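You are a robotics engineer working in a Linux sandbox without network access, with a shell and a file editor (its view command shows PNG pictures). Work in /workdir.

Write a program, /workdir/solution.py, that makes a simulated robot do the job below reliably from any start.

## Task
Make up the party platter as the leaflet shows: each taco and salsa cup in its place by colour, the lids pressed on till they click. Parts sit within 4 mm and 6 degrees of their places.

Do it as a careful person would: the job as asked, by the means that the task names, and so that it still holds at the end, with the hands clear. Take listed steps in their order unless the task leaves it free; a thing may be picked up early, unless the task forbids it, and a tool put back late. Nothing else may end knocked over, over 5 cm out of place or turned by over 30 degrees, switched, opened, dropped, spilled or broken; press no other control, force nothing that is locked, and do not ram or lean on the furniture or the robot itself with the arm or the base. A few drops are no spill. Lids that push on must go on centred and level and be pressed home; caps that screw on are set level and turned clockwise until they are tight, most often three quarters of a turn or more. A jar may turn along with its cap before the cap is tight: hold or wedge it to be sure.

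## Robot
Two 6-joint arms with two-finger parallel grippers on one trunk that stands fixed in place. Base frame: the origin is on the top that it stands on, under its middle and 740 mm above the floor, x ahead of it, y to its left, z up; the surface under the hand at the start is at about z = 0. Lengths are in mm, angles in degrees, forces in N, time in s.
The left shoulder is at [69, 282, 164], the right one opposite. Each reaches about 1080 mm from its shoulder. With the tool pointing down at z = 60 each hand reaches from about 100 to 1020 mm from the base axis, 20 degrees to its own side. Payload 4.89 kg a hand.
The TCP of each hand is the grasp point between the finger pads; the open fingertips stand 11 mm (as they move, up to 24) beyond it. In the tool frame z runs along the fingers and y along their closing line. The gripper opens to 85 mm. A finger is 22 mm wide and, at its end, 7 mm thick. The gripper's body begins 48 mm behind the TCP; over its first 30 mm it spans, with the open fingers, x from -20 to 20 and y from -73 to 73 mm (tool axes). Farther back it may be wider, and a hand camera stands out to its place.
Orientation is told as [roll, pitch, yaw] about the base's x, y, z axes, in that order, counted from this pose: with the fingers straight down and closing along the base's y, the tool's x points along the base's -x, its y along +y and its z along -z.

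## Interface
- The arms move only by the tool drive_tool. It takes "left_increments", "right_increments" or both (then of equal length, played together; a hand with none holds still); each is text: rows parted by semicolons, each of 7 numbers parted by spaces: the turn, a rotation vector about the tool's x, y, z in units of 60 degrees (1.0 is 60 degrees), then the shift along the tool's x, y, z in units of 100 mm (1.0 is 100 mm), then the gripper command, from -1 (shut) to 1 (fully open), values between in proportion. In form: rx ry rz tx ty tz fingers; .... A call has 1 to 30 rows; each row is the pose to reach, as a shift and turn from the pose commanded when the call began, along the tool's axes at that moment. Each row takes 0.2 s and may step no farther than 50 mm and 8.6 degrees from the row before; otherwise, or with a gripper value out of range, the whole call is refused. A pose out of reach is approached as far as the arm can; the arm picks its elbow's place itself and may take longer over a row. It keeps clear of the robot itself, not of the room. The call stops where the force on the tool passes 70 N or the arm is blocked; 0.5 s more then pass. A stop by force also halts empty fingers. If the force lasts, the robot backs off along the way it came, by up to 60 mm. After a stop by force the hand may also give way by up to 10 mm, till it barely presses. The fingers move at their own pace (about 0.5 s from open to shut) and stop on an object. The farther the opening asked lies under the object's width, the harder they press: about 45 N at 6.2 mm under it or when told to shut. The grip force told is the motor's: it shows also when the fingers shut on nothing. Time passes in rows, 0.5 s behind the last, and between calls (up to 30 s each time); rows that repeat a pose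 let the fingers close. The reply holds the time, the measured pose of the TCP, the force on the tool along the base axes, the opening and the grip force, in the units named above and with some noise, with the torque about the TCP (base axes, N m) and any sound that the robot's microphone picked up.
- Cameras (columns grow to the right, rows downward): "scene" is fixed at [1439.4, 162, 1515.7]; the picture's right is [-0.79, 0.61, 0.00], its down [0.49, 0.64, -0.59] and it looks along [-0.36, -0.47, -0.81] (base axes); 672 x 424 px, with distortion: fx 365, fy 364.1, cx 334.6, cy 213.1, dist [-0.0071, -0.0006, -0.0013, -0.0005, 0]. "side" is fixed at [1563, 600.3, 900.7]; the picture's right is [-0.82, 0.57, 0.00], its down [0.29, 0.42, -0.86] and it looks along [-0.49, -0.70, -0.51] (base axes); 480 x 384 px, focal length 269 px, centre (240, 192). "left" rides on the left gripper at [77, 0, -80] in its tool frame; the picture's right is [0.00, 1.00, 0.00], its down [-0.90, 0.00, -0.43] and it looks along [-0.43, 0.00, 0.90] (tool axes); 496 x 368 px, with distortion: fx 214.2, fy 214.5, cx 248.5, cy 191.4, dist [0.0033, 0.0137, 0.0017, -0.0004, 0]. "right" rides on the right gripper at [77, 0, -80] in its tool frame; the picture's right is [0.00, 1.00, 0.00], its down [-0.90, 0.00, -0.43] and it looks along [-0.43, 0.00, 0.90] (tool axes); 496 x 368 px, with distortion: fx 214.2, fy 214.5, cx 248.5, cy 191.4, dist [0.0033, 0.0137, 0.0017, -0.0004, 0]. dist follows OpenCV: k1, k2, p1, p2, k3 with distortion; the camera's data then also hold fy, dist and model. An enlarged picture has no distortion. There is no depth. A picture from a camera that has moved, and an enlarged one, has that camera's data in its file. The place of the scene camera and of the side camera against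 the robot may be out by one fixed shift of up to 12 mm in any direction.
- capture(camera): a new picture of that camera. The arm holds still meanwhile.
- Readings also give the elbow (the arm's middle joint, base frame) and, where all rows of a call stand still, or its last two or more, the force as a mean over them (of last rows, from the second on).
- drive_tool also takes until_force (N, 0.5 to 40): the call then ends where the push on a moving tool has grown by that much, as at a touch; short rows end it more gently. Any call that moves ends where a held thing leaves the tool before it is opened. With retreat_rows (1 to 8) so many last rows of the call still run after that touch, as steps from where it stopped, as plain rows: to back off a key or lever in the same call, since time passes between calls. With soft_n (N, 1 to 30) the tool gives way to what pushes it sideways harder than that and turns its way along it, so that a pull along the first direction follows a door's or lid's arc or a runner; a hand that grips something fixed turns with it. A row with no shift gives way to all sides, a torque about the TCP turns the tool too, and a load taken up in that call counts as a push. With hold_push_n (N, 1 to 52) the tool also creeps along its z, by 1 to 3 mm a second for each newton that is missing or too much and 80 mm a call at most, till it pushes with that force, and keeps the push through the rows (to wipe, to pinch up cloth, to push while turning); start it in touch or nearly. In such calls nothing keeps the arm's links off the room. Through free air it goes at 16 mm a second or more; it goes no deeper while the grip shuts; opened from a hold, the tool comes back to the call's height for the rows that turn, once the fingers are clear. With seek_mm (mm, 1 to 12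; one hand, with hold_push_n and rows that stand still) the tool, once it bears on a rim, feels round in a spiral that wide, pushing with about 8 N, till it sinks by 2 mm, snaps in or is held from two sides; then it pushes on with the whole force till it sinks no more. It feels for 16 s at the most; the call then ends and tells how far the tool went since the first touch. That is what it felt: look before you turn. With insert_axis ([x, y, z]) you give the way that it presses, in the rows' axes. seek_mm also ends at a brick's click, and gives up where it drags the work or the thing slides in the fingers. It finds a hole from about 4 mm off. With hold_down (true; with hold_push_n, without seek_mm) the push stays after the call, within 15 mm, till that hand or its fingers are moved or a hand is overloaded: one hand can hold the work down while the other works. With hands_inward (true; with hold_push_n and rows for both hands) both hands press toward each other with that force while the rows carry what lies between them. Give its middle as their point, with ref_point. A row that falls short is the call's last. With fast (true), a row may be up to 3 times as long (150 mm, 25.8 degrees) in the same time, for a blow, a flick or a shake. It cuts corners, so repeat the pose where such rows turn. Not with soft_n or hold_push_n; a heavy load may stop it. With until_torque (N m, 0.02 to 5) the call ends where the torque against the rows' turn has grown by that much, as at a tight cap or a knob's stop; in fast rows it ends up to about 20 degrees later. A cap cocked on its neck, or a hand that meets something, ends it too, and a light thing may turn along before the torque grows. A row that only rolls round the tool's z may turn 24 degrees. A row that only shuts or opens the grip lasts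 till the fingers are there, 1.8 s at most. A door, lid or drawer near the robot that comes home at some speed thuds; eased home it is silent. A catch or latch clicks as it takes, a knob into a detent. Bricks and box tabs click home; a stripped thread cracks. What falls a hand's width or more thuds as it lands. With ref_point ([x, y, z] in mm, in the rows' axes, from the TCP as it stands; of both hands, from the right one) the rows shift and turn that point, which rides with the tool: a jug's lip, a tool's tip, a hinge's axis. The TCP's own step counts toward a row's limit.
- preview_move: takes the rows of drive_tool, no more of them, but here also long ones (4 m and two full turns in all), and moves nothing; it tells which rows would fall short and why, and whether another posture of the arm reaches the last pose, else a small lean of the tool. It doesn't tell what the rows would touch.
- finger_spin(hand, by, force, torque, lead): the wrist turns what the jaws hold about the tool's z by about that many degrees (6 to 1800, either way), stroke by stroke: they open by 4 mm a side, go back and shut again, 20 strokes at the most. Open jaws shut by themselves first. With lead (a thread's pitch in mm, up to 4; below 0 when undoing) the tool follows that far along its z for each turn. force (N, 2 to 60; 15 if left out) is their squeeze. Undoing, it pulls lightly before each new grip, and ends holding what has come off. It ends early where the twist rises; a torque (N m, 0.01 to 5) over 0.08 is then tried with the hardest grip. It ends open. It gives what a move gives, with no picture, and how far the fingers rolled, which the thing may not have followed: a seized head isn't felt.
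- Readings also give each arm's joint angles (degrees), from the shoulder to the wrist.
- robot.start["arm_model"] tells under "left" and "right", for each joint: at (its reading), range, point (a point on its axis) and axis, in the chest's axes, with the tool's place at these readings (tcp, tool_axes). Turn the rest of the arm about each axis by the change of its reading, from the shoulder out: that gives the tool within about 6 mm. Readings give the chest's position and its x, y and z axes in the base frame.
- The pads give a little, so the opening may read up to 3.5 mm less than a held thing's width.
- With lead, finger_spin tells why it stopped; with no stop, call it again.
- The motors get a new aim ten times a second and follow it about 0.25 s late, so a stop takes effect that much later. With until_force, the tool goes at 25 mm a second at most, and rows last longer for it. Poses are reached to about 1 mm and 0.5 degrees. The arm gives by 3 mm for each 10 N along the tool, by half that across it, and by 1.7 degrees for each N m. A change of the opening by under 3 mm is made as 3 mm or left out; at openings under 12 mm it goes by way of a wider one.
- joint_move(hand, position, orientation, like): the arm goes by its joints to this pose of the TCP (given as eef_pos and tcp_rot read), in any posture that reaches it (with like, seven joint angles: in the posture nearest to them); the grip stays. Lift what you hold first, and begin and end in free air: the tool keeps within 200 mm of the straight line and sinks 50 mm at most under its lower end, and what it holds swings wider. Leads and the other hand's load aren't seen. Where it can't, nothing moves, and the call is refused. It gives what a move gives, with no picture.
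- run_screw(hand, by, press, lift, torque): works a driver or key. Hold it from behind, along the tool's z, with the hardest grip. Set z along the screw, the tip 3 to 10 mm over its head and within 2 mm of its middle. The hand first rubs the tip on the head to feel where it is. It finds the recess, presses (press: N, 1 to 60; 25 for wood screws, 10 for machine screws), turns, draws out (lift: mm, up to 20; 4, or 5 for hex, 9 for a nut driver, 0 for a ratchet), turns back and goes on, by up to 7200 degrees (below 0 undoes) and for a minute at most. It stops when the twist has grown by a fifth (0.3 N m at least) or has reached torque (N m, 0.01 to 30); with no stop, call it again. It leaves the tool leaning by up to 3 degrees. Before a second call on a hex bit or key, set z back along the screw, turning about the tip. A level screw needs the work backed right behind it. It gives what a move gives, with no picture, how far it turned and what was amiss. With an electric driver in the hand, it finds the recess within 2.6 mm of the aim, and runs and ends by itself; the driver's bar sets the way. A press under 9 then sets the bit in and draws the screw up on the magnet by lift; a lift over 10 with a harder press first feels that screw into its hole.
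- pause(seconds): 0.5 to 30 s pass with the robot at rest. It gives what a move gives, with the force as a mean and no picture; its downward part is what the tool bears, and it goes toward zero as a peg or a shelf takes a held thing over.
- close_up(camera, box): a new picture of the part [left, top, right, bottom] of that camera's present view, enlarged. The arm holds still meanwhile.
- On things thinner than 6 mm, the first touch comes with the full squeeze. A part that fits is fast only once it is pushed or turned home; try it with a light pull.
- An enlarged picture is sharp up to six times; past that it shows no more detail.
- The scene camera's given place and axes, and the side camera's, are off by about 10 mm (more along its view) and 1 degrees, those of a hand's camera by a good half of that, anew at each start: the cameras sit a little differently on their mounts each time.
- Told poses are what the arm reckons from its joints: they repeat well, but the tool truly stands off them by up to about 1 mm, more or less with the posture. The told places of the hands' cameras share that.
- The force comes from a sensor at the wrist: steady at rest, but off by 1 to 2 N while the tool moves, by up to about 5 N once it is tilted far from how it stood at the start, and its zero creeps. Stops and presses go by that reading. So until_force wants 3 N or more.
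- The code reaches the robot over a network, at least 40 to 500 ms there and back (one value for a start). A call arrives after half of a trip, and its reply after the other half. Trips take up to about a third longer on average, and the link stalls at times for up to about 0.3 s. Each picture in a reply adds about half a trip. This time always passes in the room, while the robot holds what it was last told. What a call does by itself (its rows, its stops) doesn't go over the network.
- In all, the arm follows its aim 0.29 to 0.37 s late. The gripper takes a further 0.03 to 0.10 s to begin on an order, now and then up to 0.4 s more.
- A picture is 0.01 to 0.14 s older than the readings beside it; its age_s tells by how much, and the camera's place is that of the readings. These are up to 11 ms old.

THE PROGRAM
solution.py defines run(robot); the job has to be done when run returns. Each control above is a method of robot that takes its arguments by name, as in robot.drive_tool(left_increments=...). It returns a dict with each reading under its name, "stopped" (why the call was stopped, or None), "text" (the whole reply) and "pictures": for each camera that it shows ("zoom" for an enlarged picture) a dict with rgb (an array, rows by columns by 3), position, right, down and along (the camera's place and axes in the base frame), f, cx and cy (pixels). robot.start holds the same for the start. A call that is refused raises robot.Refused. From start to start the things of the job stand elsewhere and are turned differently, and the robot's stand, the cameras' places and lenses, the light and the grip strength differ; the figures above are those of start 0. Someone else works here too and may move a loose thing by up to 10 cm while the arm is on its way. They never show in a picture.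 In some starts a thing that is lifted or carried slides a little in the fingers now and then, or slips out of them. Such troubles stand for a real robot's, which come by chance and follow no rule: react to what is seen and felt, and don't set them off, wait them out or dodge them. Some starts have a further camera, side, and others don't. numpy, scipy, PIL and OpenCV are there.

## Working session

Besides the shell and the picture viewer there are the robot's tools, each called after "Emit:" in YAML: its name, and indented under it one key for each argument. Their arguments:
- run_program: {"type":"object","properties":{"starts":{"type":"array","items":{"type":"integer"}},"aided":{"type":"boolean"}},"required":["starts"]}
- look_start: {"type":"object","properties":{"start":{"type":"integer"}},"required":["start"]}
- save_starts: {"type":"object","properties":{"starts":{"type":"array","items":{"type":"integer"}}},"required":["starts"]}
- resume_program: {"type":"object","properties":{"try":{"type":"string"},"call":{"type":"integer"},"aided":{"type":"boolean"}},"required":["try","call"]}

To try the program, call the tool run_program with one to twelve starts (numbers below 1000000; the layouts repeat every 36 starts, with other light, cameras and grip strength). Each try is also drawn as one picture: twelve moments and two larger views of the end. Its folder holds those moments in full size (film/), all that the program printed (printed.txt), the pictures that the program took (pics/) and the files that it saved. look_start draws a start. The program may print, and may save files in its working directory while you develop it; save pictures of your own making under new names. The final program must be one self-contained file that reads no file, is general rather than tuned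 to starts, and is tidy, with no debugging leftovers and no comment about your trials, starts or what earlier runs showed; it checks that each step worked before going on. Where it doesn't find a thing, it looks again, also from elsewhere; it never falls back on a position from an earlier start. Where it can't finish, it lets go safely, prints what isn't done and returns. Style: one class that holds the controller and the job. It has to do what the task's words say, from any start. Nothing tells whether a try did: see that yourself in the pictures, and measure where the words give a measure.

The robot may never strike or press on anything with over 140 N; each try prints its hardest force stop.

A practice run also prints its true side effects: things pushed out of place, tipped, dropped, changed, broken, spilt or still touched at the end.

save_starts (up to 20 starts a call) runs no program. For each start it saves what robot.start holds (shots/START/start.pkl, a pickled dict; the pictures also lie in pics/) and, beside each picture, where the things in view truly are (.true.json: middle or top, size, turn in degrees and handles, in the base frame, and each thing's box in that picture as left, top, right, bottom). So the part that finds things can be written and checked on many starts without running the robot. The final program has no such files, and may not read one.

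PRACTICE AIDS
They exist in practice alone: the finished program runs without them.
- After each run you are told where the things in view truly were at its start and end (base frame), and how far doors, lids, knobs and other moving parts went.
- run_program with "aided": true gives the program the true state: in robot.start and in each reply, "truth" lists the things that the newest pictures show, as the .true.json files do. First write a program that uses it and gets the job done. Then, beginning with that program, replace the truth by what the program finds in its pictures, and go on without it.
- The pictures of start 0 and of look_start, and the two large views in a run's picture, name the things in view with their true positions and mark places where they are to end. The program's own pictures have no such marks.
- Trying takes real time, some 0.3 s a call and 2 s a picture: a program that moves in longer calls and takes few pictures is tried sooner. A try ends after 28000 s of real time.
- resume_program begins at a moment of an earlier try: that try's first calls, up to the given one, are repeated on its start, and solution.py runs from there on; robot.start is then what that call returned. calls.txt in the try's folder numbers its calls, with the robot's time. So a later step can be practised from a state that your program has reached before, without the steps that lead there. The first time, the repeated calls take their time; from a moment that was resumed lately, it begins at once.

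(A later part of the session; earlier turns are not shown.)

```bash
cd /workdir; cat dev/mk.sh; wc -l dev/job.py; sed -n 1,420p dev/job.py
```

```text
#!/bin/sh
cd /workdir; if [ "$1" = final ]; then cp dev/job.py solution.py; else cat dev/job.py dev/rec.py > solution.py; fi; python3 -m py_compile solution.py
1134 dev/job.py
"""Makes up the party platter: six tacos, three salsa cups and their lids.

Both hand cameras are calibrated on the platter, whose labels tell the colour of each place. Parts are
found by fitting their outlines to the pictures. The right hand places everything; a part that it can't
take from straight above is first set down where it can.

Lengths are in mm and angles in degrees. A part's pose is that of the middle of its foot.
"""
from itertools import product
from types import SimpleNamespace

import cv2
import numpy as np
from scipy.optimize import linear_sum_assignment
from scipy.spatial.transform import Rotation

UP = np.array([0.0, 0.0, 1.0])
DOWN = np.diag([-1.0, 1.0, -1.0])


def turn(yaw=0.0, pitch=0.0, roll=0.0):
    return Rotation.from_euler("xyz", [roll, pitch, yaw], degrees=True).as_matrix()


def spin(vector):
    return cv2.Rodrigues(np.radians(np.asarray(vector, float)))[0]


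def heading(rot):
    return np.degrees(np.arctan2(rot[1, 0], rot[0, 0]))


def tilt(rot):
    return np.degrees(np.arccos(np.clip(rot[2, 2], -1, 1)))


def wrap(angle):
    return (angle + 180) % 360 - 180


def unit(vectors):
    return vectors / (np.linalg.norm(vectors, axis=-1, keepdims=True) + 1e-9)


def apart(one, other):
    return np.linalg.norm((one - other)[..., :2], axis=-1)


def circle(radius, z, count=48):
    angle = np.linspace(0, 2 * np.pi, count, endpoint=False)
    return np.c_[radius * np.cos(angle), radius * np.sin(angle), np.full(count, z)]


def thing(kind, colour, pos, rot=np.eye(3)):
    return SimpleNamespace(kind=kind, colour=colour, pos=pos, rot=rot, support=0.0, views=[], place=None, closed=False)


def moved(part, **changes):
    return SimpleNamespace(**{**vars(part), **changes})


def fallen(part):
    return part.kind in FALLEN and tilt(part.rot) > 50


def form_of(part):
    return (FALLEN if fallen(part) else KINDS)[part.kind]


def has_colour(tint, colour):
    """Whether tints (red and blue against green) are of a colour."""
    red, blue = tint[..., 0], tint[..., 1]
    if colour == "lettuce":
        return (red < -0.08) & (blue < -0.42) & (blue < 1.6 * red)
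    if colour not in HUES:
        return np.hypot(red, blue) < 0.3
    off = abs(wrap(np.degrees(np.arctan2(blue, red)) - HUES[colour]))
    return (off < 32) & (np.hypot(red, blue) > (0.1 if colour == "purple" else 0.25))


def spot(frame, points):
    """Points given in the frame of a thing, in the base frame."""
    return frame.pos + np.asarray(points, float) @ frame.rot.T


def block(x, y, half_x, half_y, top, floor=-np.inf, radius=0):
    """An obstacle with rounded corners; floor is the height at which a part rests on or in it."""
    return SimpleNamespace(middle=(x, y), half=(half_x, half_y), top=top, floor=floor, radius=radius)


def attitude(rot):
    """The tool's roll about its own axis, followed by its leans about the base's x and y."""
    return Rotation.from_matrix(rot @ DOWN).as_euler("zxy", degrees=True)


def way(start, end, count):
    """Tool poses in even steps, such that the wrist moves straight and never rolls through 180 degrees."""
    first, last = attitude(start[1]), attitude(end[1])
    count = max(count, 1, int(np.ceil(np.abs(last - first).sum() / 7.5)))
    shares = np.arange(1, count + 1)[:, None] / count
    rots = Rotation.from_euler("zxy", first + shares * (last - first), degrees=True).as_matrix() @ DOWN
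    return list(zip(start[0] + shares * (end[0] - start[0]), rots))


def fingertip(opening):
    """How far the fingertips stand beyond the TCP."""
    return np.sqrt(57.15 ** 2 - (opening / 2 - 5) ** 2) - 32.6


def hand_points(opening, tip):
    """Points on the outside of the fingers, the gripper and the camera, in the tool frame."""
    gap = opening / 2
    profile = ((11, gap, tip), (11, gap + 7, tip), (12, gap + 12, tip - 20), (20, gap + 30, tip - 45),
               (20, 73, -48), (38, 38, -78), (45, 45, -150))
    body = [(share * x, side * y, z) for x, y, z in profile for share in (-1, -0.5, 0, 0.5, 1) for side in (-1, 1)]
    return np.array(body + [(x, y, z) for x, z in ((60, -62), (97, -72)) for y in (-22, 0, 22)])


def platter_edges():
    """Points on the edges of the platter's labels, rings and rim, and their normals towards the darker side."""
    points, normals = [], []

    def rectangle(x, y, z, half_x, half_y, along, across, sign):
        for side in (-1, 1):
            points.extend([x + side * half_x, y + share * half_y, z] for share in along)
            points.extend([x + share * half_x, y + side * half_y, z] for share in across)
            normals.extend([[side * sign, 0, 0]] * len(along) + [[0, side * sign, 0]] * len(across))

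    for y in SLOT_YS:
        rectangle(21, y, TRAY_Z, 9, 26, np.linspace(-0.8, 0.8, 7), (-0.5, 0, 0.5), 1)
    for y in RING_YS:
        rectangle(102, y, TRAY_Z, 6.5, 25, np.linspace(-0.8, 0.8, 7), (-0.5, 0, 0.5), 1)
        for radius, sign in ((27.7, 1), (23.7, -1)):
            points.extend(circle(radius, 32, 24) + [RING_X, y, 0])
            normals.extend(sign * circle(1, 0, 24))
    rectangle(0, 0, RIM_Z, 115, 190, np.linspace(-0.95, 0.95, 28), np.linspace(-0.95, 0.95, 20), -1)
    return np.array(points), np.array(normals, float)


def taco_rim():
    """The rim of a shell, which is a disc folded along x."""
    angle = np.radians(np.linspace(0, 180, 49))
    arc = 65.3 * np.sin(angle)
    bend = np.minimum(arc / 9.5, 1.35)
    half_width = 9.7 * np.sin(bend) + (arc - 9.5 * bend) * 0.218
    z = 9.7 * (1 - np.cos(bend)) + (arc - 9.5 * bend) * 0.95
    return np.concatenate([np.c_[65.8 * np.cos(angle), side * half_width, z] for side in (-1, 1)])


# The platter and the station round it, from the platter's middle; heights are from the table.
BOARD_Z, TRAY_Z, RIM_Z = 12.0, 18.4, 23.7
SLOT_X, SLOT_YS, SLOT_Z = -43.0, (-150, -90, -30, 30, 90, 150), 21.0
RING_X, RING_YS, RING_Z = 64.0, (-100, 0, 100), 19.0
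LID_Z = 48.0
SLOT_LABELS = [[(x, y + step, TRAY_Z) for x in (27, 28) for step in range(-20, 21, 4)] for y in SLOT_YS]
RING_LABELS = [[(x, y + end, TRAY_Z) for x in range(98, 107) for end in (-22, 22)] for y in RING_YS]
PLATTER_POINTS, PLATTER_NORMALS = platter_edges()
PLATTER_BLOCKS = ([block(0, 0, 115, 190, TRAY_Z, TRAY_Z), block(SLOT_X, 0, 50, 182, 61.5, SLOT_Z)]
                  + [block(side * 113, 0, 2, 190, RIM_Z) for side in (-1, 1)]
                  + [block(0, side * 188, 115, 2, RIM_Z) for side in (-1, 1)]
                  + [block(RING_X, y, 0, 0, 32, RING_Z, 28) for y in RING_YS])
STATION_BLOCKS = ([block(-60, 0, 270, 390, BOARD_Z, BOARD_Z)]
                  + [block(-25, side * 305, 92, 50, 55.5, 14) for side in (-1, 1)]
                  + [block(-138 - 15.3 * step, 0, 8, 210, 38.5 + 26.5 * step) for step in range(10)])
LEAFLET_TOP = [(-283.5, y, 277) for y in range(-210, 211, 10)]
RAIL_SLOTS = [(x, side * 305, 14) for x in (-85, -25, 35) for side in (-1, 1)]
BOARD_SPOTS = [(x, y, BOARD_Z) for x in (155, 172) for y in range(-300, 301, 20)]

# Tool poses over the station as x, y, z, yaw and pitch.
CALIBRATION_POSES = [(0, 0, 210, 0, 0), (60, -60, 150, -90, 0), (60, 0, 170, 0, 25), (60, 40, 150, 90, 0),
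                     (40, 0, 170, 160, 0)]
SURVEY_POSES = {"left": [(130, 330, 240, 0, 0), (30, 490, 240, 0, 0)],
                "right": [(-25, 280, 220, 90, 0), (100, 130, 240, 0, 0), (100, -60, 240, 155, 0),
                          (-50, -290, 220, 90, 0), (-60, -320, 240, 0, 0), (100, -250, 240, 0, -8)]}
# The same over a part.
SECOND_LOOKS = [(0, 0, 170, 60, 0), (0, 0, 170, -60, 0), (-30, 0, 200, 0, 0)]
# The same in the base frame.
PLATTER_LOOKOUTS = [(540, -100, 300, 0, 0), (540, -300, 300, 0, 0), (540, 60, 300, 0, 0), (480, -100, 260, 45, 0)]
LEFT_CALIBRATION_POSES = [(600, 130, 170, -90, 0), (560, 120, 190, -90, -15), (600, 110, 200, 0, 10),
                          (620, 130, 170, -150, 0)]
PARKING_POSES = {"left": (560, 480, 260, 0, 0), "right": (540, -280, 240, 0, 0)}

# For each kind of part:
#   contours: its shapes, each with the tone that is bright inside it and its number of samples
#   body, block: the room that it takes up when carried and when standing
#   tilt, foot, level: its tilt and the height of its foot at rest, and the least tilt that counts as leaning
#   opening, width, squeeze, spare: the fingers' opening before, in and for the grip, and the room to leave under them
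#   bearing, bite, low: where along its height the pads bear, how deep, and how far above that they are clear of it
#   yaws, rolls, leans: the turns that the tool may have against it
DICE = np.r_[circle(3.25, 0, 12), circle(2.4, 2.2, 8), circle(2.4, -2.2, 8)]
TOMATOES = [(-30, -0.1, 49.8), (-10, -2.5, 52.4), (10, 5.8, 53.6), (30.4, -3.4, 48)]
KINDS = {
    "taco": SimpleNamespace(
        colours=("yellow", "purple", "red"), least_points=130,
        contours=[(taco_rim(), None, 120)] + [(DICE + middle, "tomato", 12) for middle in TOMATOES],
        body=np.array([(x, y, 0) for x in range(-66, 67, 12) for y in (-14, 14)]),
        block=block(0, 0, 50, 4, 62, radius=17), tilt=0, foot=0, level=5,
        opening=52, width=40, squeeze=35, spare=1.4, bearing=52, bite=8, low=28,
        yaws=(0, 180), rolls=(-14, 0, 14), leans=(-15, 0, 15)),
    "cup": SimpleNamespace(
        colours=("red", "green", "white"), least_points=100,
        contours=[(circle(23.3, 27.3), None, 64), (circle(26.4, 32.5), "rim", 64)],
        body=np.r_[circle(19, 0, 12), circle(26.4, 33, 12)],
        block=block(0, 0, 0, 0, 33, LID_Z - RING_Z, 26.5), tilt=0, foot=0, level=10,
        opening=66, width=52, squeeze=47, spare=1.4, bearing=31, bite=9, low=28,
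        yaws=range(0, 360, 15), rolls=(0,), leans=range(-90, 91, 15)),
    "lid": SimpleNamespace(
        colours=(None,), least_points=78,
        contours=[(circle(28.6, 4.6), "clear", 48), (circle(28.8, 10.5), "clear", 48)],
        body=circle(29, 0, 12), block=block(0, 0, 0, 0, 12, radius=29), tilt=0, foot=0, level=10,
        opening=70, width=58, squeeze=54, spare=1.4, bearing=6, bite=4.5, low=28,
        yaws=range(0, 360, 15), rolls=(0,), leans=(-15, 0, 15)),
}
# The same for parts that have fallen over about their x. Such a taco is gripped from its fold to its rim.
FALLEN = {
    "taco": moved(KINDS["taco"], least_points=110, contours=KINDS["taco"].contours[:1],
                  block=block(0, -28, 48, 10, 33, radius=20), tilt=79, foot=8.7,
                  opening=67, width=57, squeeze=53, spare=-1.2, bearing=28.5, bite=12, low=45,
                  rolls=(-91, -79, -73, -67, 67, 73, 79, 91)),
    "cup": moved(KINDS["cup"], contours=[(np.r_[circle(19, 0), circle(25.4, 32.5)], "clear", 120)],
                 tilt=77, foot=18.5),
}
SLIDING_TILT = 44  # at which a taco that is laid on the edge of a slot slides into it and stands up

# Tones: the weights of red, green and blue, whether they apply to logarithms, and the contrast of a fair edge.
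TONES = {"light": (None, False, 0.1), "clear": ((0.5, 0, 0.5), False, 0.015), "rim": ((0.3, 0, 0.7), False, 0.04),
         "yellow": ((0.5, 0, -0.5), False, 0.04), "purple": ((0.5, -1, 0.5), True, 0.025),
         "red": ((1, -1, 0), False, 0.06), "green": ((0, 1, -1), True, 0.06),
         "white": ((0.4, 0.2, 0.4), False, 0.04), "tomato": ((1, -1.3, 0.3), False, 0.06)}
HUES = {"red": -12, "yellow": -76, "green": -108, "purple": 57}

CELL = 1.5  # grid of a picture that is laid flat to look for parts
CREDIBLE, CERTAIN = 0.4, 0.55  # shares of an outline that pictures bear out
HOVER = 85  # height over a grip at which the hand first stops to look
ATTEMPTS = 10  # moves for one place


class Setback(Exception):
    """A step that didn't work."""


class PlatterJob:
    def __init__(self, robot):
        self.robot = robot
        self.poses, self.widths, self.openings, self.lenses = {}, {}, {}, {}
        self.clicked = False
        self.note(robot.start)
        for hand in ("left", "right"):
            picture, (pos, rot) = robot.start["pictures"][hand], self.poses[hand]
            self.lenses[hand] = (picture["position"] - pos) @ rot
            self.openings[hand] = 85
        self.mounts = {hand: np.zeros(6) for hand in self.poses}
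        self.casts = {hand: np.zeros(3, np.float32) for hand in self.poses}
        self.platter = self.station = self.working = self.load = self.release = None
        self.parts, self.places = [], []
        self.surveys = 0

    # Moving

    def note(self, reading):
        self.reading = reading
        self.clicked |= "snap" in str(reading.get("heard"))
        for hand in ("left", "right"):
            roll, pitch, yaw = reading[hand + "_tcp_rot"]
            self.poses[hand] = np.array(reading[hand + "_eef_pos"], float), turn(yaw, pitch, roll) @ DOWN
            self.widths[hand] = reading[hand + "_grip_width"]

    def drive(self, hand, stops, step=20.0, **options):
        """Moves a hand through some poses, sideways at twice the step; tells whether it stopped at a touch."""
        rows = [self.poses[hand]]
        for stop in stops:
            rows += way(rows[-1], stop, int(np.ceil(np.linalg.norm((stop[0] - rows[-1][0]) * [0.5, 0.5, 1]) / step)))
        for first in range(1, len(rows), 30):
            base, axes = self.poses[hand]
            text = ";".join(" ".join(f"{value:.5f}" for value in (
                *Rotation.from_matrix(axes.T @ rot).as_rotvec(degrees=True) / 60, *(pos - base) @ axes / 100,
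                self.openings[hand] / 42.5 - 1)) for pos, rot in rows[first:first + 30])
            try:
                self.note(self.robot.drive_tool(**{hand + "_increments": text}, **options))
            except self.robot.Refused as refusal:
                raise Setback(refusal) from refusal
            stopped = self.reading["stopped"]
            if self.load and ("left the tool" in str(stopped) or not self.gripping(hand)):
                raise Setback("it slipped out of the fingers")
            if stopped and "until_force" not in options:
                raise Setback(stopped)
            if stopped:
                return True
        return False

    def lift(self, hand, by, step=20.0, **options):
        pos, rot = self.poses[hand]
        return self.drive(hand, [(pos + by * UP, rot)], step, **options)

    def line_up(self, hand, pos, rot, step=20.0):
        """Moves sideways till it is over a pose, then straight down to it."""
        self.drive(hand, [(np.r_[pos[:2], self.poses[hand][0][2]], rot), (pos, rot)], step)

    def gripping(self, hand):
        return self.reading[hand + "_gripper_force"] > 1.5 and self.widths[hand] > self.openings[hand] + 0.5

    def set_fingers(self, hand, opening):
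        """Opens or shuts the fingers and waits till they are there or bear on something."""
        self.openings[hand] = opening
        for _ in range(3):
            self.drive(hand, [self.poses[hand]] * 3)
            if abs(self.widths[hand] - opening) < 1.5 or self.gripping(hand):
                return

    def travel(self, hand, pose):
        """Takes a hand and its load to a pose by way of a height that clears what lies between."""
        if self.working not in (None, hand):
            self.park(self.working)
        self.working = hand
        start, points, height = self.poses[hand], hand_points(self.widths[hand], fingertip(self.widths[hand])), 140
        if self.load:
            body = spot(self.load.grip, form_of(self.load).body)
            points, height = np.r_[points, body], 56 + body[:, 2].max()
        if self.platter:
            swept = np.concatenate([pos * [1, 1, 0] + points @ rot.T for pos, rot in [start] + way(start, pose, 40)])
            height = max(height, self.overlap(swept, 10, self.load) + 9)
        routes = [[(np.r_[pos[:2], max(pos[2], height + extra)], rot) for pos, rot in (start, pose)]
                  for extra in (0, 40, 80, 120)]
        route = min(routes, key=lambda ends: max(self.strain(hand, *step) for step in way(*ends, 10)))
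        self.drive(hand, route + [pose])
        if np.linalg.norm(self.poses[hand][0] - pose[0]) > 2:
            self.drive(hand, [pose])
        if np.linalg.norm(self.poses[hand][0] - pose[0]) > 6:
            raise Setback("the arm fell short")

    def park(self, hand):
        self.working = None
        self.travel(hand, self.tool_pose(None, *PARKING_POSES[hand]))
        self.working = None

    @staticmethod
    def tool_pose(frame, x, y, z, yaw, pitch):
        pos, rot = np.array([x, y, z], float), turn(yaw, pitch) @ DOWN
        return (spot(frame, pos), frame.rot @ rot) if frame else (pos, rot)

    # Room to move

    def others(self, part):
        return [other for other in self.parts if other is not part]

    def skyline(self, points, margin, parts, level="top"):
        """The height of the tallest thing within margin of each point, of the fixtures and some parts."""
        height = np.zeros(points.shape[:-1])
        blocks = [(self.station, item) for item in STATION_BLOCKS] + [(self.platter, item) for item in PLATTER_BLOCKS]
        for frame, item in blocks + [(part, form_of(part).block) for part in parts]:
            local = ((points - frame.pos) @ turn(heading(frame.rot)))[..., :2]
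            gap = np.linalg.norm(np.maximum(np.abs(local - item.middle) - item.half, 0), axis=-1)
            height = np.maximum(height, np.where(gap <= item.radius + margin, frame.pos[2] + getattr(item, level), 0))
        return height

    def overlap(self, points, margin, skip):
        """How far a set of points must rise to be above everything within margin of them."""
        return (self.skyline(points, margin, self.others(skip)) - points[..., 2]).max(-1)

    def rest_height(self, part):
        """The height of what a part would rest on where it is."""
        return self.skyline(part.pos, 0, self.parts if part.kind == "lid" else [], "floor")

    def strain(self, hand, pos, rot):
        """A cost for a tool pose: infinite out of range, high where the arm nears itself or the leaflet."""
        side = 1 if hand == "left" else -1
        base = np.array([60, 420 * side, 164])
        wrist = pos - 242 * rot[:, 2] - base
        swing = np.arctan2(wrist[1], wrist[0]) + side * np.arcsin(133.7 / max(np.hypot(*wrist[:2]), 134))
        ahead, across = turn(np.degrees(swing)).T[:2]
        link = unit(np.cross(rot[:, 2], across))
        bend = wrist - 100 * link
        out, up = bend @ ahead, bend[2]
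        span = np.hypot(out, up)
        if not 155 < span < 800 or out < 60 or up < 0 or side * np.degrees(swing) < (-22 if hand == "left" else -60):
            return np.inf
        roll = attitude(rot)[0]
        if link @ -rot[:, 0] < np.cos(np.radians(173)) or max(abs(roll), abs(roll - np.degrees(swing))) > 177:
            return np.inf
        if not self.station:
            return 0
        slope = np.arctan2(up, out) + np.arccos((425 ** 2 + span ** 2 - 392 ** 2) / (2 * 425 * span))
        edge = spot(self.station, LEAFLET_TOP) - base
        gaps = np.cross(edge + side * 138 * across, np.cos(slope) * ahead + np.sin(slope) * UP), edge - bend
        room = np.linalg.norm(gaps, axis=-1).min()
        return np.interp(room, (49, 54, 62), (200, 32, 0), left=np.inf) + 6 * max(82 - out, 0)

    def crowding(self, poses, part):
        """For tool poses at a part: how far each must rise to clear what is there, and a cost for being near it."""
        form = form_of(part)
        points = hand_points(form.opening, fingertip(form.width))
        points = np.stack([pos + points @ rot.T for pos, rot in poses])
        rise, near = (np.maximum(self.overlap(points, margin, part) + form.spare, 0) for margin in (2.5, 8))
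        return rise, 6 * rise + 40 * np.maximum(rise - 4, 0) + np.minimum(near, 12)

    def plan_grip(self, part, steady=None):
        """The best hand, tool pose and turns against the part; steady is a plan to keep to if it still serves."""
        form, plans, choices = form_of(part), [], []
        for yaw, roll, lean in product(form.yaws, form.rolls, form.leans):
            rot = part.rot @ turn(yaw, 0, roll) @ turn(0, lean) @ DOWN
            slant = tilt(rot @ DOWN)
            if slant > 46 or abs(rot[2, 1]) > 0.55:
                continue
            pos = spot(part, form.bearing * UP) + (form.bite - fingertip(form.width)) * rot[:, 2]
            direct = slant < 4 and lean == roll == 0 and (part.kind != "taco" or yaw == 0)
            cost = 0.4 * abs(lean) + 2 * max(-25 - lean, 0) + 0.2 * slant + 40 * abs(rot[2, 1])
            cost += 25 * (not direct) + 0.04 * abs(heading(rot @ DOWN))
            cost += 2 * (abs(abs(roll) - form.tilt) + abs(lean)) * (part.kind == "taco")
            plans.append(SimpleNamespace(pos=pos, rot=rot, roll=roll, lean=lean, direct=direct, cost=cost))
        if not plans:
            raise Setback("it lies so that it can't be gripped")
        for plan, rise, cost in zip(plans, *self.crowding([(plan.pos, plan.rot) for plan in plans], part)):
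            for hand in ("right", "left"):
                strain = max(self.strain(hand, plan.pos + lift * UP, plan.rot) for lift in (rise, HOVER))
                kept = steady and steady.hand == hand and np.trace(steady.rot.T @ plan.rot) > 2.993
                choices.append(moved(plan, hand=hand, pos=plan.pos + rise * UP,
                                     cost=plan.cost + cost + strain + 45 * (hand == "left") - 12 * bool(kept)))
        best = min(choices, key=lambda plan: plan.cost)
        if best.cost > 400:
            raise Setback("neither hand can get at it")
```

```bash
cd /workdir; sed -n 420,800p dev/job.py
```

```text
            raise Setback("neither hand can get at it")
        return best

    def plan_rest(self, part, goal, tried):
        """A spot near a goal, away from those tried, where the right hand can take a part; the tool's turn there."""
        form, plan, taco, choices = form_of(part), part.plan, part.kind == "taco", []
        sliding = taco and fallen(part)
        roll, lean = plan.roll - np.sign(plan.roll) * SLIDING_TILT * sliding, np.clip(plan.lean, -25, 58)
        rots = [self.station.rot @ turn(yaw, 0, roll) @ turn(0, lean) @ DOWN
                for yaw in ((-90, 90) if taco else (-135, -90, -45, 45, 90, 135))]
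        for pos in spot(self.station, RAIL_SLOTS if taco else BOARD_SPOTS):
            nearest = min([apart(pos, other.pos) for other in self.others(part)] + [110])
            blocked = nearest < 45 if taco else self.overlap(pos + form.body, 10, part) > 1
            blocked = blocked or any(apart(pos, other) < 1.4 * form.width for other in tried)
            cost = 0.05 * apart(pos, goal) + (2 if sliding else 0.4) * (110 - nearest) + 400 * blocked
            cost += 3 * self.strain("right", pos + (KINDS[part.kind].bearing + 15) * UP, DOWN)
            feet = [pos + sliding * (5 * rot @ part.grip.rot[:, 2] + 20 * UP) for rot in rots]
            poses = [(self.pose_for(part, foot, rot), rot) for foot, rot in zip(feet, rots)]
            for foot, (at, rot), crowding in zip(feet, poses, self.crowding(poses, part)[1]):
                strain = max(self.strain(plan.hand, at + lift * UP, rot) for lift in (0, HOVER))
                twist = abs(attitude(rot)[0] - attitude(plan.rot)[0])
                choices.append((cost + crowding + strain + 0.02 * twist, foot, rot))
        return min(choices, key=lambda choice: choice[0])[1:]

    @staticmethod
    def pose_for(part, pos, rot):
        """Where the TCP is when a held part stands at pos with the tool turned by rot."""
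        body = spot(part.grip, form_of(part).body) @ rot.T
        foot = rot @ part.grip.pos
        return pos - np.r_[foot[:2], foot[2] if tilt(rot @ part.grip.rot) < 10 else body[:, 2].min()]

    # Pictures

    def look(self, hand):
        reply = self.robot.capture(camera=hand)
        self.clicked |= "snap" in str(reply.get("heard"))
        return self.make_view(hand, reply["pictures"][hand])

    def looks(self, hand, frame, poses):
        """Views from those of some poses that the hand can take."""
        views = []
        for pose in (self.tool_pose(frame, *pose) for pose in poses):
            if self.strain(hand, *pose) < 25:
                self.travel(hand, pose)
                views.append(self.look(hand))
        return views

    def make_view(self, hand, picture):
        """A picture with its camera's data and a mask of what the fingers leave clear."""
        rgb, rot = picture["rgb"].astype(np.float32), self.poses[hand][1]
        axes = np.stack([picture["right"], picture["down"], picture["along"]], 1)
        view = SimpleNamespace(
            hand=hand, rgb=rgb, log=np.log(rgb + 10) - self.casts[hand], tones={},
            position=np.array(picture["position"], float), axes=Rotation.from_matrix(axes).as_matrix(),
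            focal=np.array([picture["f"], picture.get("fy", picture["f"])]),
            centre=np.array([picture["cx"], picture["cy"]]), dist=np.array(picture.get("dist", np.zeros(5)), float),
            clear=np.zeros(rgb.shape[:2], np.uint8))
        self.poses[hand] = view.position - rot @ self.lenses[hand], rot
        view.clear[3:-3, 3:-3] = 1
        gap, tip = self.widths[hand] / 2, fingertip(self.widths[hand])
        profile = ((12, gap - 1.5, tip + 1.5), (12, gap + 9, tip + 1.5), (12, gap - 1.5, tip - 40),
                   (20, gap + 34, tip - 45), (20, 75, -50), (20, gap - 1.5, -50))
        for side in (-1, 1):
            corners = np.array([(end * x, side * y, z) for end in (-1, 1) for x, y, z in profile])
            pixels = self.project(view, self.poses[hand][0] + corners @ rot.T)
            cv2.fillConvexPoly(view.clear, cv2.convexHull(np.int32(pixels)), 0)
        return view

    def camera(self, view, nudge=0):
        """The camera's place and axes, corrected for how it sits on its mount."""
        mount = self.mounts[view.hand] + nudge
        return view.position + view.axes @ mount[:3], view.axes @ spin(mount[3:])

    def project(self, view, points, nudge=0):
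        position, axes = self.camera(view, nudge)
        seen = (points - position) @ axes
        flat = seen[..., :2] / np.maximum(seen[..., 2:], 1)
        x, y = flat[..., 0], flat[..., 1]
        k1, k2, p1, p2, k3 = view.dist
        r2 = np.minimum(x * x + y * y, 3)
        scale = 1 + r2 * (k1 + r2 * (k2 + r2 * k3))
        cross = np.clip(2 * x * y, -3, 3)
        bent = np.stack([x * scale + p1 * cross + p2 * (r2 + 2 * np.minimum(x * x, 3)),
                         y * scale + p2 * cross + p1 * (r2 + 2 * np.minimum(y * y, 3))], -1)
        return np.clip(view.centre + view.focal * bent, -5000, 5000)

    @staticmethod
    def scale(view, part):
        """Pixels to the millimetre where a part is."""
        return view.focal[0] / max((part.pos + 20 * UP - view.position) @ view.axes[:, 2], 60)

    @staticmethod
    def sample(image, pixels, how=cv2.INTER_LINEAR):
        grid = np.atleast_2d(pixels[..., 0]).astype(np.float32), np.atleast_2d(pixels[..., 1]).astype(np.float32)
        return cv2.remap(image, *grid, how).reshape(pixels.shape[:-1] + image.shape[2:])

    def in_clear(self, view, pixels):
        return self.sample(view.clear, pixels, cv2.INTER_NEAREST) > 0

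    def flatten(self, view, image, z, cell, half=330):
        """An image laid on the level plane at height z, what is clear of it, and the plane's points."""
        position, axes = self.camera(view)
        middle = position + axes[:, 2] * min((z - position[2]) / min(axes[2, 2], -0.3), 400)
        half = np.clip(1.5 * (position[2] - z), 80, half)
        steps = np.arange(-half, half, cell)
        grid = np.stack(np.meshgrid(middle[0] + steps, middle[1] + steps, [z], indexing="ij"), -1)[:, :, 0]
        pixels = self.project(view, grid)
        return self.sample(image, pixels), cv2.erode(np.uint8(self.in_clear(view, pixels)), np.ones((5, 5))), grid

    def tone(self, view, name):
        """A grey image in which the named kind of surface is bright."""
        if name not in view.tones:
            weights, logarithmic, _ = TONES[name]
            colours = view.log if logarithmic else view.rgb * np.exp(-self.casts[view.hand]) / 150
            image = colours @ np.float32(weights) if weights else view.rgb.max(2) / 150
            view.tones[name] = cv2.GaussianBlur(image, (0, 0), 0.7)
        return view.tones[name]

    def tint(self, view, pixels):
        """The middle tint (red and blue against green) at some pixels; None if they are hidden."""
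        values = self.sample(view.log, pixels)[self.in_clear(view, pixels)]
        return np.median(values[:, ::2] - values[:, 1:2], 0) if len(values) >= min(len(pixels) / 2, 40) else None

    # Fitting outlines to pictures

    def outlines(self, view, part):
        """For each contour of a part: its points, their pixels, their normals there and its tone."""
        if part.kind == "platter":
            points, normals = spot(part, PLATTER_POINTS), PLATTER_NORMALS @ part.rot.T
            keep = (((self.camera(view)[0] - points) * normals).sum(1) > 0) | (PLATTER_POINTS[:, 2] != RIM_Z)
            pixels = self.project(view, points)
            across = unit((self.project(view, points + np.cross(UP, normals)) - pixels)[:, ::-1] * [1, -1])
            across *= np.sign(((self.project(view, points + normals) - pixels) * across).sum(1))[:, None]
            yield PLATTER_POINTS[keep], pixels[keep], across[keep], "light"
            return
        for shape, tone, count in form_of(part).contours:
            pixels = self.project(view, spot(part, shape))
            hull = cv2.convexHull(np.float32(pixels), returnPoints=False)[:, 0]
            hull = np.r_[hull, hull[0]]
            length = np.r_[0, np.cumsum(np.linalg.norm(np.diff(pixels[hull], axis=0), axis=1))]
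            marks = np.linspace(0, length[-1], count, endpoint=False)
            points = np.stack([np.interp(marks, length, shape[hull, axis]) for axis in range(3)], 1)
            pixels = self.project(view, spot(part, points))
            along = np.roll(pixels, -1, 0) - np.roll(pixels, 1, 0)
            yield points, pixels, unit(along[:, ::-1] * [1, -1]), tone or part.colour

    def edges(self, view, part, reach):
        """A part's points in view, the edge found beside each one, its normal, its strength and its distance."""
        found = []
        reach = max(1.5, reach * self.scale(view, part))
        for points, pixels, normals, tone in self.outlines(view, part):
            steps = np.arange(-reach - 0.75, reach + 0.76, 0.25)
            line, along = pixels[:, None] + steps[:, None] * normals[:, None], normals[:, None, ::-1] * [1, -1]
            left, centre, right = self.sample(self.tone(view, tone), np.concatenate([line - along, line, line + along]),
                                              cv2.INTER_CUBIC).reshape(3, *line.shape[:2])
            values = (left + centre + right) / 3
            drop, steps = values[:, :-4] - values[:, 4:], steps[3:-3]
            straight = np.exp(-((left - right)[:, 3:-3] / (0.9 * np.abs(drop[:, 1:-1]) + 1e-6)) ** 2)
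            if tone == "clear":
                drop = np.maximum(drop, -0.5 * drop)
            before, middle, after = drop[:, :-2], drop[:, 1:-1], drop[:, 2:]
            peak = (middle > before) & (middle >= after) & (middle > 0)
            strength = peak * straight * np.abs(middle) / (np.abs(middle) + TONES[tone][2])
            best = (strength * np.exp(-0.5 * (steps / reach) ** 2)).argmax(1)
            pick = np.arange(len(best)), best
            bend = np.minimum(before[pick] + after[pick] - 2 * middle[pick], -1e-6)
            offset = steps[best] + np.clip((before[pick] - after[pick]) / bend, -1, 1) / 8
            keep, edge = self.in_clear(view, pixels), pixels + offset[:, None] * normals
            found.append([item[keep] for item in (points, edge, normals, strength[pick], offset)])
        return [np.concatenate(items) for items in zip(*found)]

    def support(self, view, part):
        """The share of a part's outline that a view bears out, marked down for outlines that chance edges fit well."""
        *_, strength, offset = self.edges(view, part, 2)
        borne = np.minimum(1.8 * strength, 1) * np.exp(-(offset / max(1, 0.7 * self.scale(view, part))) ** 2)
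        share = borne.sum() / max(len(offset), 150 if part.kind == "platter" else form_of(part).least_points)
        return share - 0.07 * (part.colour == "white") - 0.1 * fallen(part)

    def fit(self, views, part, give, reaches=(4, 3, 2, 1.5, 1), mount_give=(0,) * 6, seen=None):
        """A copy of a part, moved until its outline lies on the edges in the views.

        give is how far it may be expected to shift along and turn about level axes with its heading; with
        mount_give the camera's mount is corrected too. seen holds edges to begin with, if they are known already.
        """
        start, axes, give = part, turn(heading(part.rot)), np.r_[give, mount_give].astype(float)
        free, change, applied = np.flatnonzero(give), np.zeros(12), np.zeros(6)

        def changed(change):
            return moved(start, pos=start.pos + axes @ change[:3], rot=spin(axes @ change[3:6]) @ start.rot)

        def misses(change):
            trial, nudge = changed(change), change[6:] - applied
            return np.concatenate([((self.project(view, spot(trial, points), nudge) - found) * normals).sum(1)
                                   for view, (points, found, normals, _, _) in zip(views, edges)])

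        for reach in reaches:
            edges, seen = seen or [self.edges(view, part, reach) for view in views], None
            strength = np.concatenate([edge[3] for edge in edges])
            miss, prior = misses(change), give[free] ** -2
            slope = np.stack([misses(change + 0.05 * np.eye(12)[index]) - miss for index in free], 1) / 0.05
            for _ in range(4):
                weight = strength ** 2 / (1 + (miss / (0.15 + 0.25 * reach * max(1, self.scale(views[-1], part)))) ** 2)
                step = np.linalg.solve(slope.T @ (weight[:, None] * slope) + np.diag(prior),
                                       slope.T @ (weight * miss) + prior * change[free])
                change[free] -= step
                miss = miss - slope @ step
            part = changed(change)
            self.mounts[views[0].hand] += change[6:] - applied
            applied = change[6:].copy()
        return moved(part, support=np.mean(sorted(self.support(view, part) for view in views)[-2:]))

    def slide(self, view, part, radius):
        """A copy of a part, shifted sideways to where its outline meets the most edges."""
        steps = np.linspace(-radius, radius, 17)
        shifts = np.array([(x, y, 0) for x in steps for y in steps])
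        score = -0.1 * np.linalg.norm(shifts, axis=1) / radius
        moves = self.project(view, part.pos + shifts) - self.project(view, part.pos)
        width = max(1.0, 0.7 * np.linalg.norm(moves[1] - moves[0]))
        for _, pixels, normals, tone in self.outlines(view, part):
            at, image = pixels + moves[:, None], self.tone(view, tone)
            drop = self.sample(image, at - width * normals) - self.sample(image, at + width * normals)
            drop = np.maximum(drop, -0.5 * drop if tone == "clear" else 0)
            score += (drop / (drop + 3 * TONES[tone][2]) * self.in_clear(view, at)).mean(1)
        return moved(part, pos=part.pos + shifts[score.argmax()])

    # Finding the platter

    def spot_platter(self, view, near=None):
        """The platter's pose as one view shows it: anywhere, or close to a pose known already."""
        cell, sights = 2.5, []
        for lift in (-12, 0, 12):
            light, clear, grid = self.flatten(view, self.tone(view, "light"), RIM_Z + lift, cell, 420)
            slope = np.stack(np.gradient(cv2.GaussianBlur(light, (0, 0), 1.0)), -1) * clear[..., None]
            slope /= np.linalg.norm(slope, axis=-1, keepdims=True) + 0.06
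            slope = cv2.copyMakeBorder(slope, 100, 100, 100, 100, cv2.BORDER_CONSTANT)
            matches = []
            for yaw in [heading(near.rot)] if near else range(-39, 40, 3):
                stencil = np.zeros((201, 201, 2), np.float32)
                cells = np.int32(np.round(PLATTER_POINTS @ turn(yaw).T / cell)) + 100
                np.add.at(stencil, (cells[:, 0], cells[:, 1]), -(PLATTER_NORMALS @ turn(yaw).T)[:, :2])
                match = cv2.matchTemplate(slope, stencil, cv2.TM_CCORR) * (apart(grid, near.pos) < 28 if near else 1)
                matches.append((match.max(), yaw, np.unravel_index(match.argmax(), match.shape)))
            _, yaw, index = max(matches)
            guess = thing("platter", None, grid[index] - RIM_Z * UP, turn(yaw))
            sights.append(self.fit([view], guess, [20, 20, 10, 1, 1, 5], (5, 4, 3, 2, 1.5)))
        return max(sights, key=lambda sight: sight.support)

    def find_platter(self):
        """The platter's rough pose, from the first lookout that shows it."""
        for lookout in PLATTER_LOOKOUTS:
            self.travel("right", self.tool_pose(None, *lookout))
            sight = self.spot_platter(self.look("right"))
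            if sight.support > 0.45:
                return thing("platter", None, sight.pos * [1, 1, 0], turn(heading(sight.rot)))
        raise Setback("the platter wasn't found")

    def calibrate(self, views, give):
        """Corrects a camera's mount and white balance from its views of the platter; returns the platter's pose."""
        sights = [self.spot_platter(view, self.platter) for view in views]
        least = 0.8 * max([sight.support for sight in sights] + [0.55])
        good = [(view, self.edges(view, sight, 1.5)) for view, sight in zip(views, sights) if sight.support >= least]
        if len(good) < 2:
            raise Setback("the platter didn't show well enough to calibrate a camera")
        shown, seen = zip(*good)
        platter = self.fit(shown, self.platter, give, (40, 3, 2, 1.5, 1.5), [8, 8, 12, 1, 1, 1], seen)
        steel = spot(platter, [(x, y, 45) for x in range(-80, 0, 10) for y in range(-160, 161, 7)])
        tints = [self.tint(view, self.project(view, steel)) for view in shown]
        cast = np.insert(np.median([tint for tint in tints if tint is not None], 0), 1, 0).astype(np.float32)
        self.casts[views[0].hand] += cast
        for view in views:
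            view.log -= cast
        return platter

    def read_labels(self, views, labels, colours):
        """Shares out the colours among the labels, each given as points on it."""
        likeness = np.zeros((len(labels), len(colours)))
        for row, points in enumerate(labels):
            tints = [self.tint(view, self.project(view, spot(self.platter, points))) for view in views]
            tint = max((tint for tint in tints if tint is not None), key=np.linalg.norm, default=np.zeros(2))
            likeness[row] = [tint @ turn(HUES[name])[:2, 0] if name in HUES else 0 for name in colours]
        return [colours[column] for column in linear_sum_assignment(likeness, maximize=True)[1]]

    def set_up(self):
        """Finds the platter, calibrates both cameras on it and lists its places in the leaflet's order."""
        self.park("left")
        self.platter = self.station = self.find_platter()
        views = self.looks("right", self.platter, CALIBRATION_POSES)
        self.platter = self.station = self.calibrate(views, [20, 20, 0, 0, 0, 5])
        self.calibrate(self.looks("left", None, LEFT_CALIBRATION_POSES), [0.5, 0.5, 0, 0, 0, 0.1])
        tacos = self.read_labels(views, SLOT_LABELS, KINDS["taco"].colours * 2)
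        cups = self.read_labels(views, RING_LABELS, KINDS["cup"].colours)
        listed = ([("taco", colour, (SLOT_X, y, SLOT_Z)) for colour, y in zip(tacos, SLOT_YS)]
                  + [("cup", colour, (RING_X, y, RING_Z)) for colour, y in zip(cups, RING_YS)]
                  + [("lid", None, (RING_X, y, LID_Z)) for y in RING_YS])
        self.places = [SimpleNamespace(kind=kind, colour=colour, offset=offset, pos=spot(self.platter, offset))
                       for kind, colour, offset in listed]

    def platter_stays(self, view):
        """Whether a view shows the platter where it was."""
        sight = self.fit([view], self.platter, [5, 5, 0, 0, 0, 1])
        return sight.support > 0.14 and apart(sight.pos, self.platter.pos) < 3

    def follow_platter(self):
        """Measures the platter afresh; its places and what is in them go with it."""
        rough = self.find_platter()
        platter = self.fit(self.looks("right", rough, CALIBRATION_POSES[:3]), rough, [10, 10, 0, 0, 0, 3])
        for item in self.places + [part for part in self.parts if part.place]:
            item.pos = spot(platter, (item.pos - self.platter.pos) @ self.platter.rot)
        for part in (part for part in self.parts if part.place):
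            part.rot = platter.rot @ self.platter.rot.T @ part.rot
        self.platter = platter

    # Finding parts

    def strips(self, view, colour, z):
        """The middle and the heading, either way round, of each taco-long patch of a colour near height z."""
        log, clear, grid = self.flatten(view, view.log, z, CELL)
        grain, gap = (2, 15) if colour == "lettuce" else (7, 1)
        mask = has_colour(log[..., ::2] - log[..., 1:2], colour) * clear
        mask = cv2.morphologyEx(mask, cv2.MORPH_OPEN, np.ones((grain, grain)))
        joined = cv2.dilate(mask, cv2.getStructuringElement(cv2.MORPH_ELLIPSE, (gap, gap)))
        count, labels = cv2.connectedComponents(joined)
        for blob in (grid[labels * mask == label] for label in range(1, count)):
            if len(blob) * CELL ** 2 > 200:
                axis = np.r_[np.linalg.eigh(np.cov(blob[:, :2].T))[1][:, 1], 0]
                along = (blob - blob.mean(0)) @ axis
                for flip in (0, 180) if 55 < np.ptp(along) < 150 else ():
                    yield (blob.mean(0) + axis * (along.min() + along.max()) / 2,
                           np.degrees(np.arctan2(axis[1], axis[0])) + flip)

    def discs(self, view, tone, radius, z):
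        """The middles of the likeliest discs of a tone and radius that a view shows near height z."""
        image, clear, grid = self.flatten(view, self.tone(view, tone), z, CELL)
        slope = np.stack(np.gradient(cv2.GaussianBlur(image, (0, 0), 0.7)), -1)
        size = np.linalg.norm(slope, axis=-1, keepdims=True)
        offsets = np.stack(np.mgrid[-24:25, -24:25], -1) * CELL
        band = np.exp(-0.5 * ((np.linalg.norm(offsets, axis=-1, keepdims=True) - radius) / 2) ** 2)
        field, stencil = unit(slope), -unit(offsets)
        if tone == "clear":
            # Doubling the angles makes an edge count whichever side is the brighter.
            field, stencil = (np.stack([v[..., 0] ** 2 - v[..., 1] ** 2, 2 * v[..., 0] * v[..., 1]], -1)
                              for v in (field, stencil))
        field *= size / (size + TONES[tone][2]) * clear[..., None]
        match = cv2.matchTemplate(np.float32(field), np.float32(stencil * band / band.sum()), cv2.TM_CCORR)
        for _ in range(8):
            row, column = np.unravel_index(match.argmax(), match.shape)
            if match[row, column] < 0.22:
                return
            yield grid[row + 24, column + 24]
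            cv2.circle(match, (int(column), int(row)), 20, 0, -1)

    def guesses(self, view, like, lying):
        """For each thing in a view that may be like a part, standing or lying on its side: the poses it may have."""
        def guess(middle, offset, yaw=0):
            rot = turn(yaw, 0, FALLEN[like.kind].tilt if lying else 0)
            return thing(like.kind, like.colour, middle - rot @ offset, rot)

        foot = like.pos[2]
        if like.kind == "lid":
            return [[guess(pos, 6 * UP)] for pos in self.discs(view, "clear", 29, foot + 6) if not lying]
        if like.kind == "cup":
            return [[guess(pos - 6 * UP, 14 * UP, yaw) for yaw in range(0, 360, 30)] if lying else [guess(pos, 28 * UP)]
                    for pos in self.discs(view, like.colour, 24, foot + 28)]
        if lying:
            return [[guess(pos, (0, 12, 32), yaw)] for z in (38, 76) for pos, yaw in self.strips(view, like.colour, z)]
        return [[guess(pos, 47 * UP, yaw)] for pos, yaw in self.strips(view, "lettuce", foot + 47)]

    def match(self, view, guess, radius):
        """The part that a view shows within radius of a guess, with its own colour just inside its outline, or None."""
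        give = [10, 10, 3, 1, 1, 10] if guess.kind == "taco" else [10, 10, 4, 4, 4, 4 * fallen(guess)]
        part = self.fit([view], self.slide(view, guess, radius), give)
        _, pixels, normals, _ = next(self.outlines(view, part))
        tint = self.tint(view, pixels - (2.5 if part.kind == "taco" else 7) * self.scale(view, part) * normals)
        return part if part.support > 0.3 and tint is not None and has_colour(tint, part.colour) else None

    def matches(self, view, like, lying, known, within=np.inf):
        """The parts like one, and within a distance of it, that a view shows besides the known ones."""
        radius = 16 if like.kind == "taco" or lying else 8
        for starts in self.guesses(view, like, lying):
            found = [self.match(view, start, radius) for start in starts
                     if apart(start.pos, like.pos) < within and not self.taken(start, known)]
```

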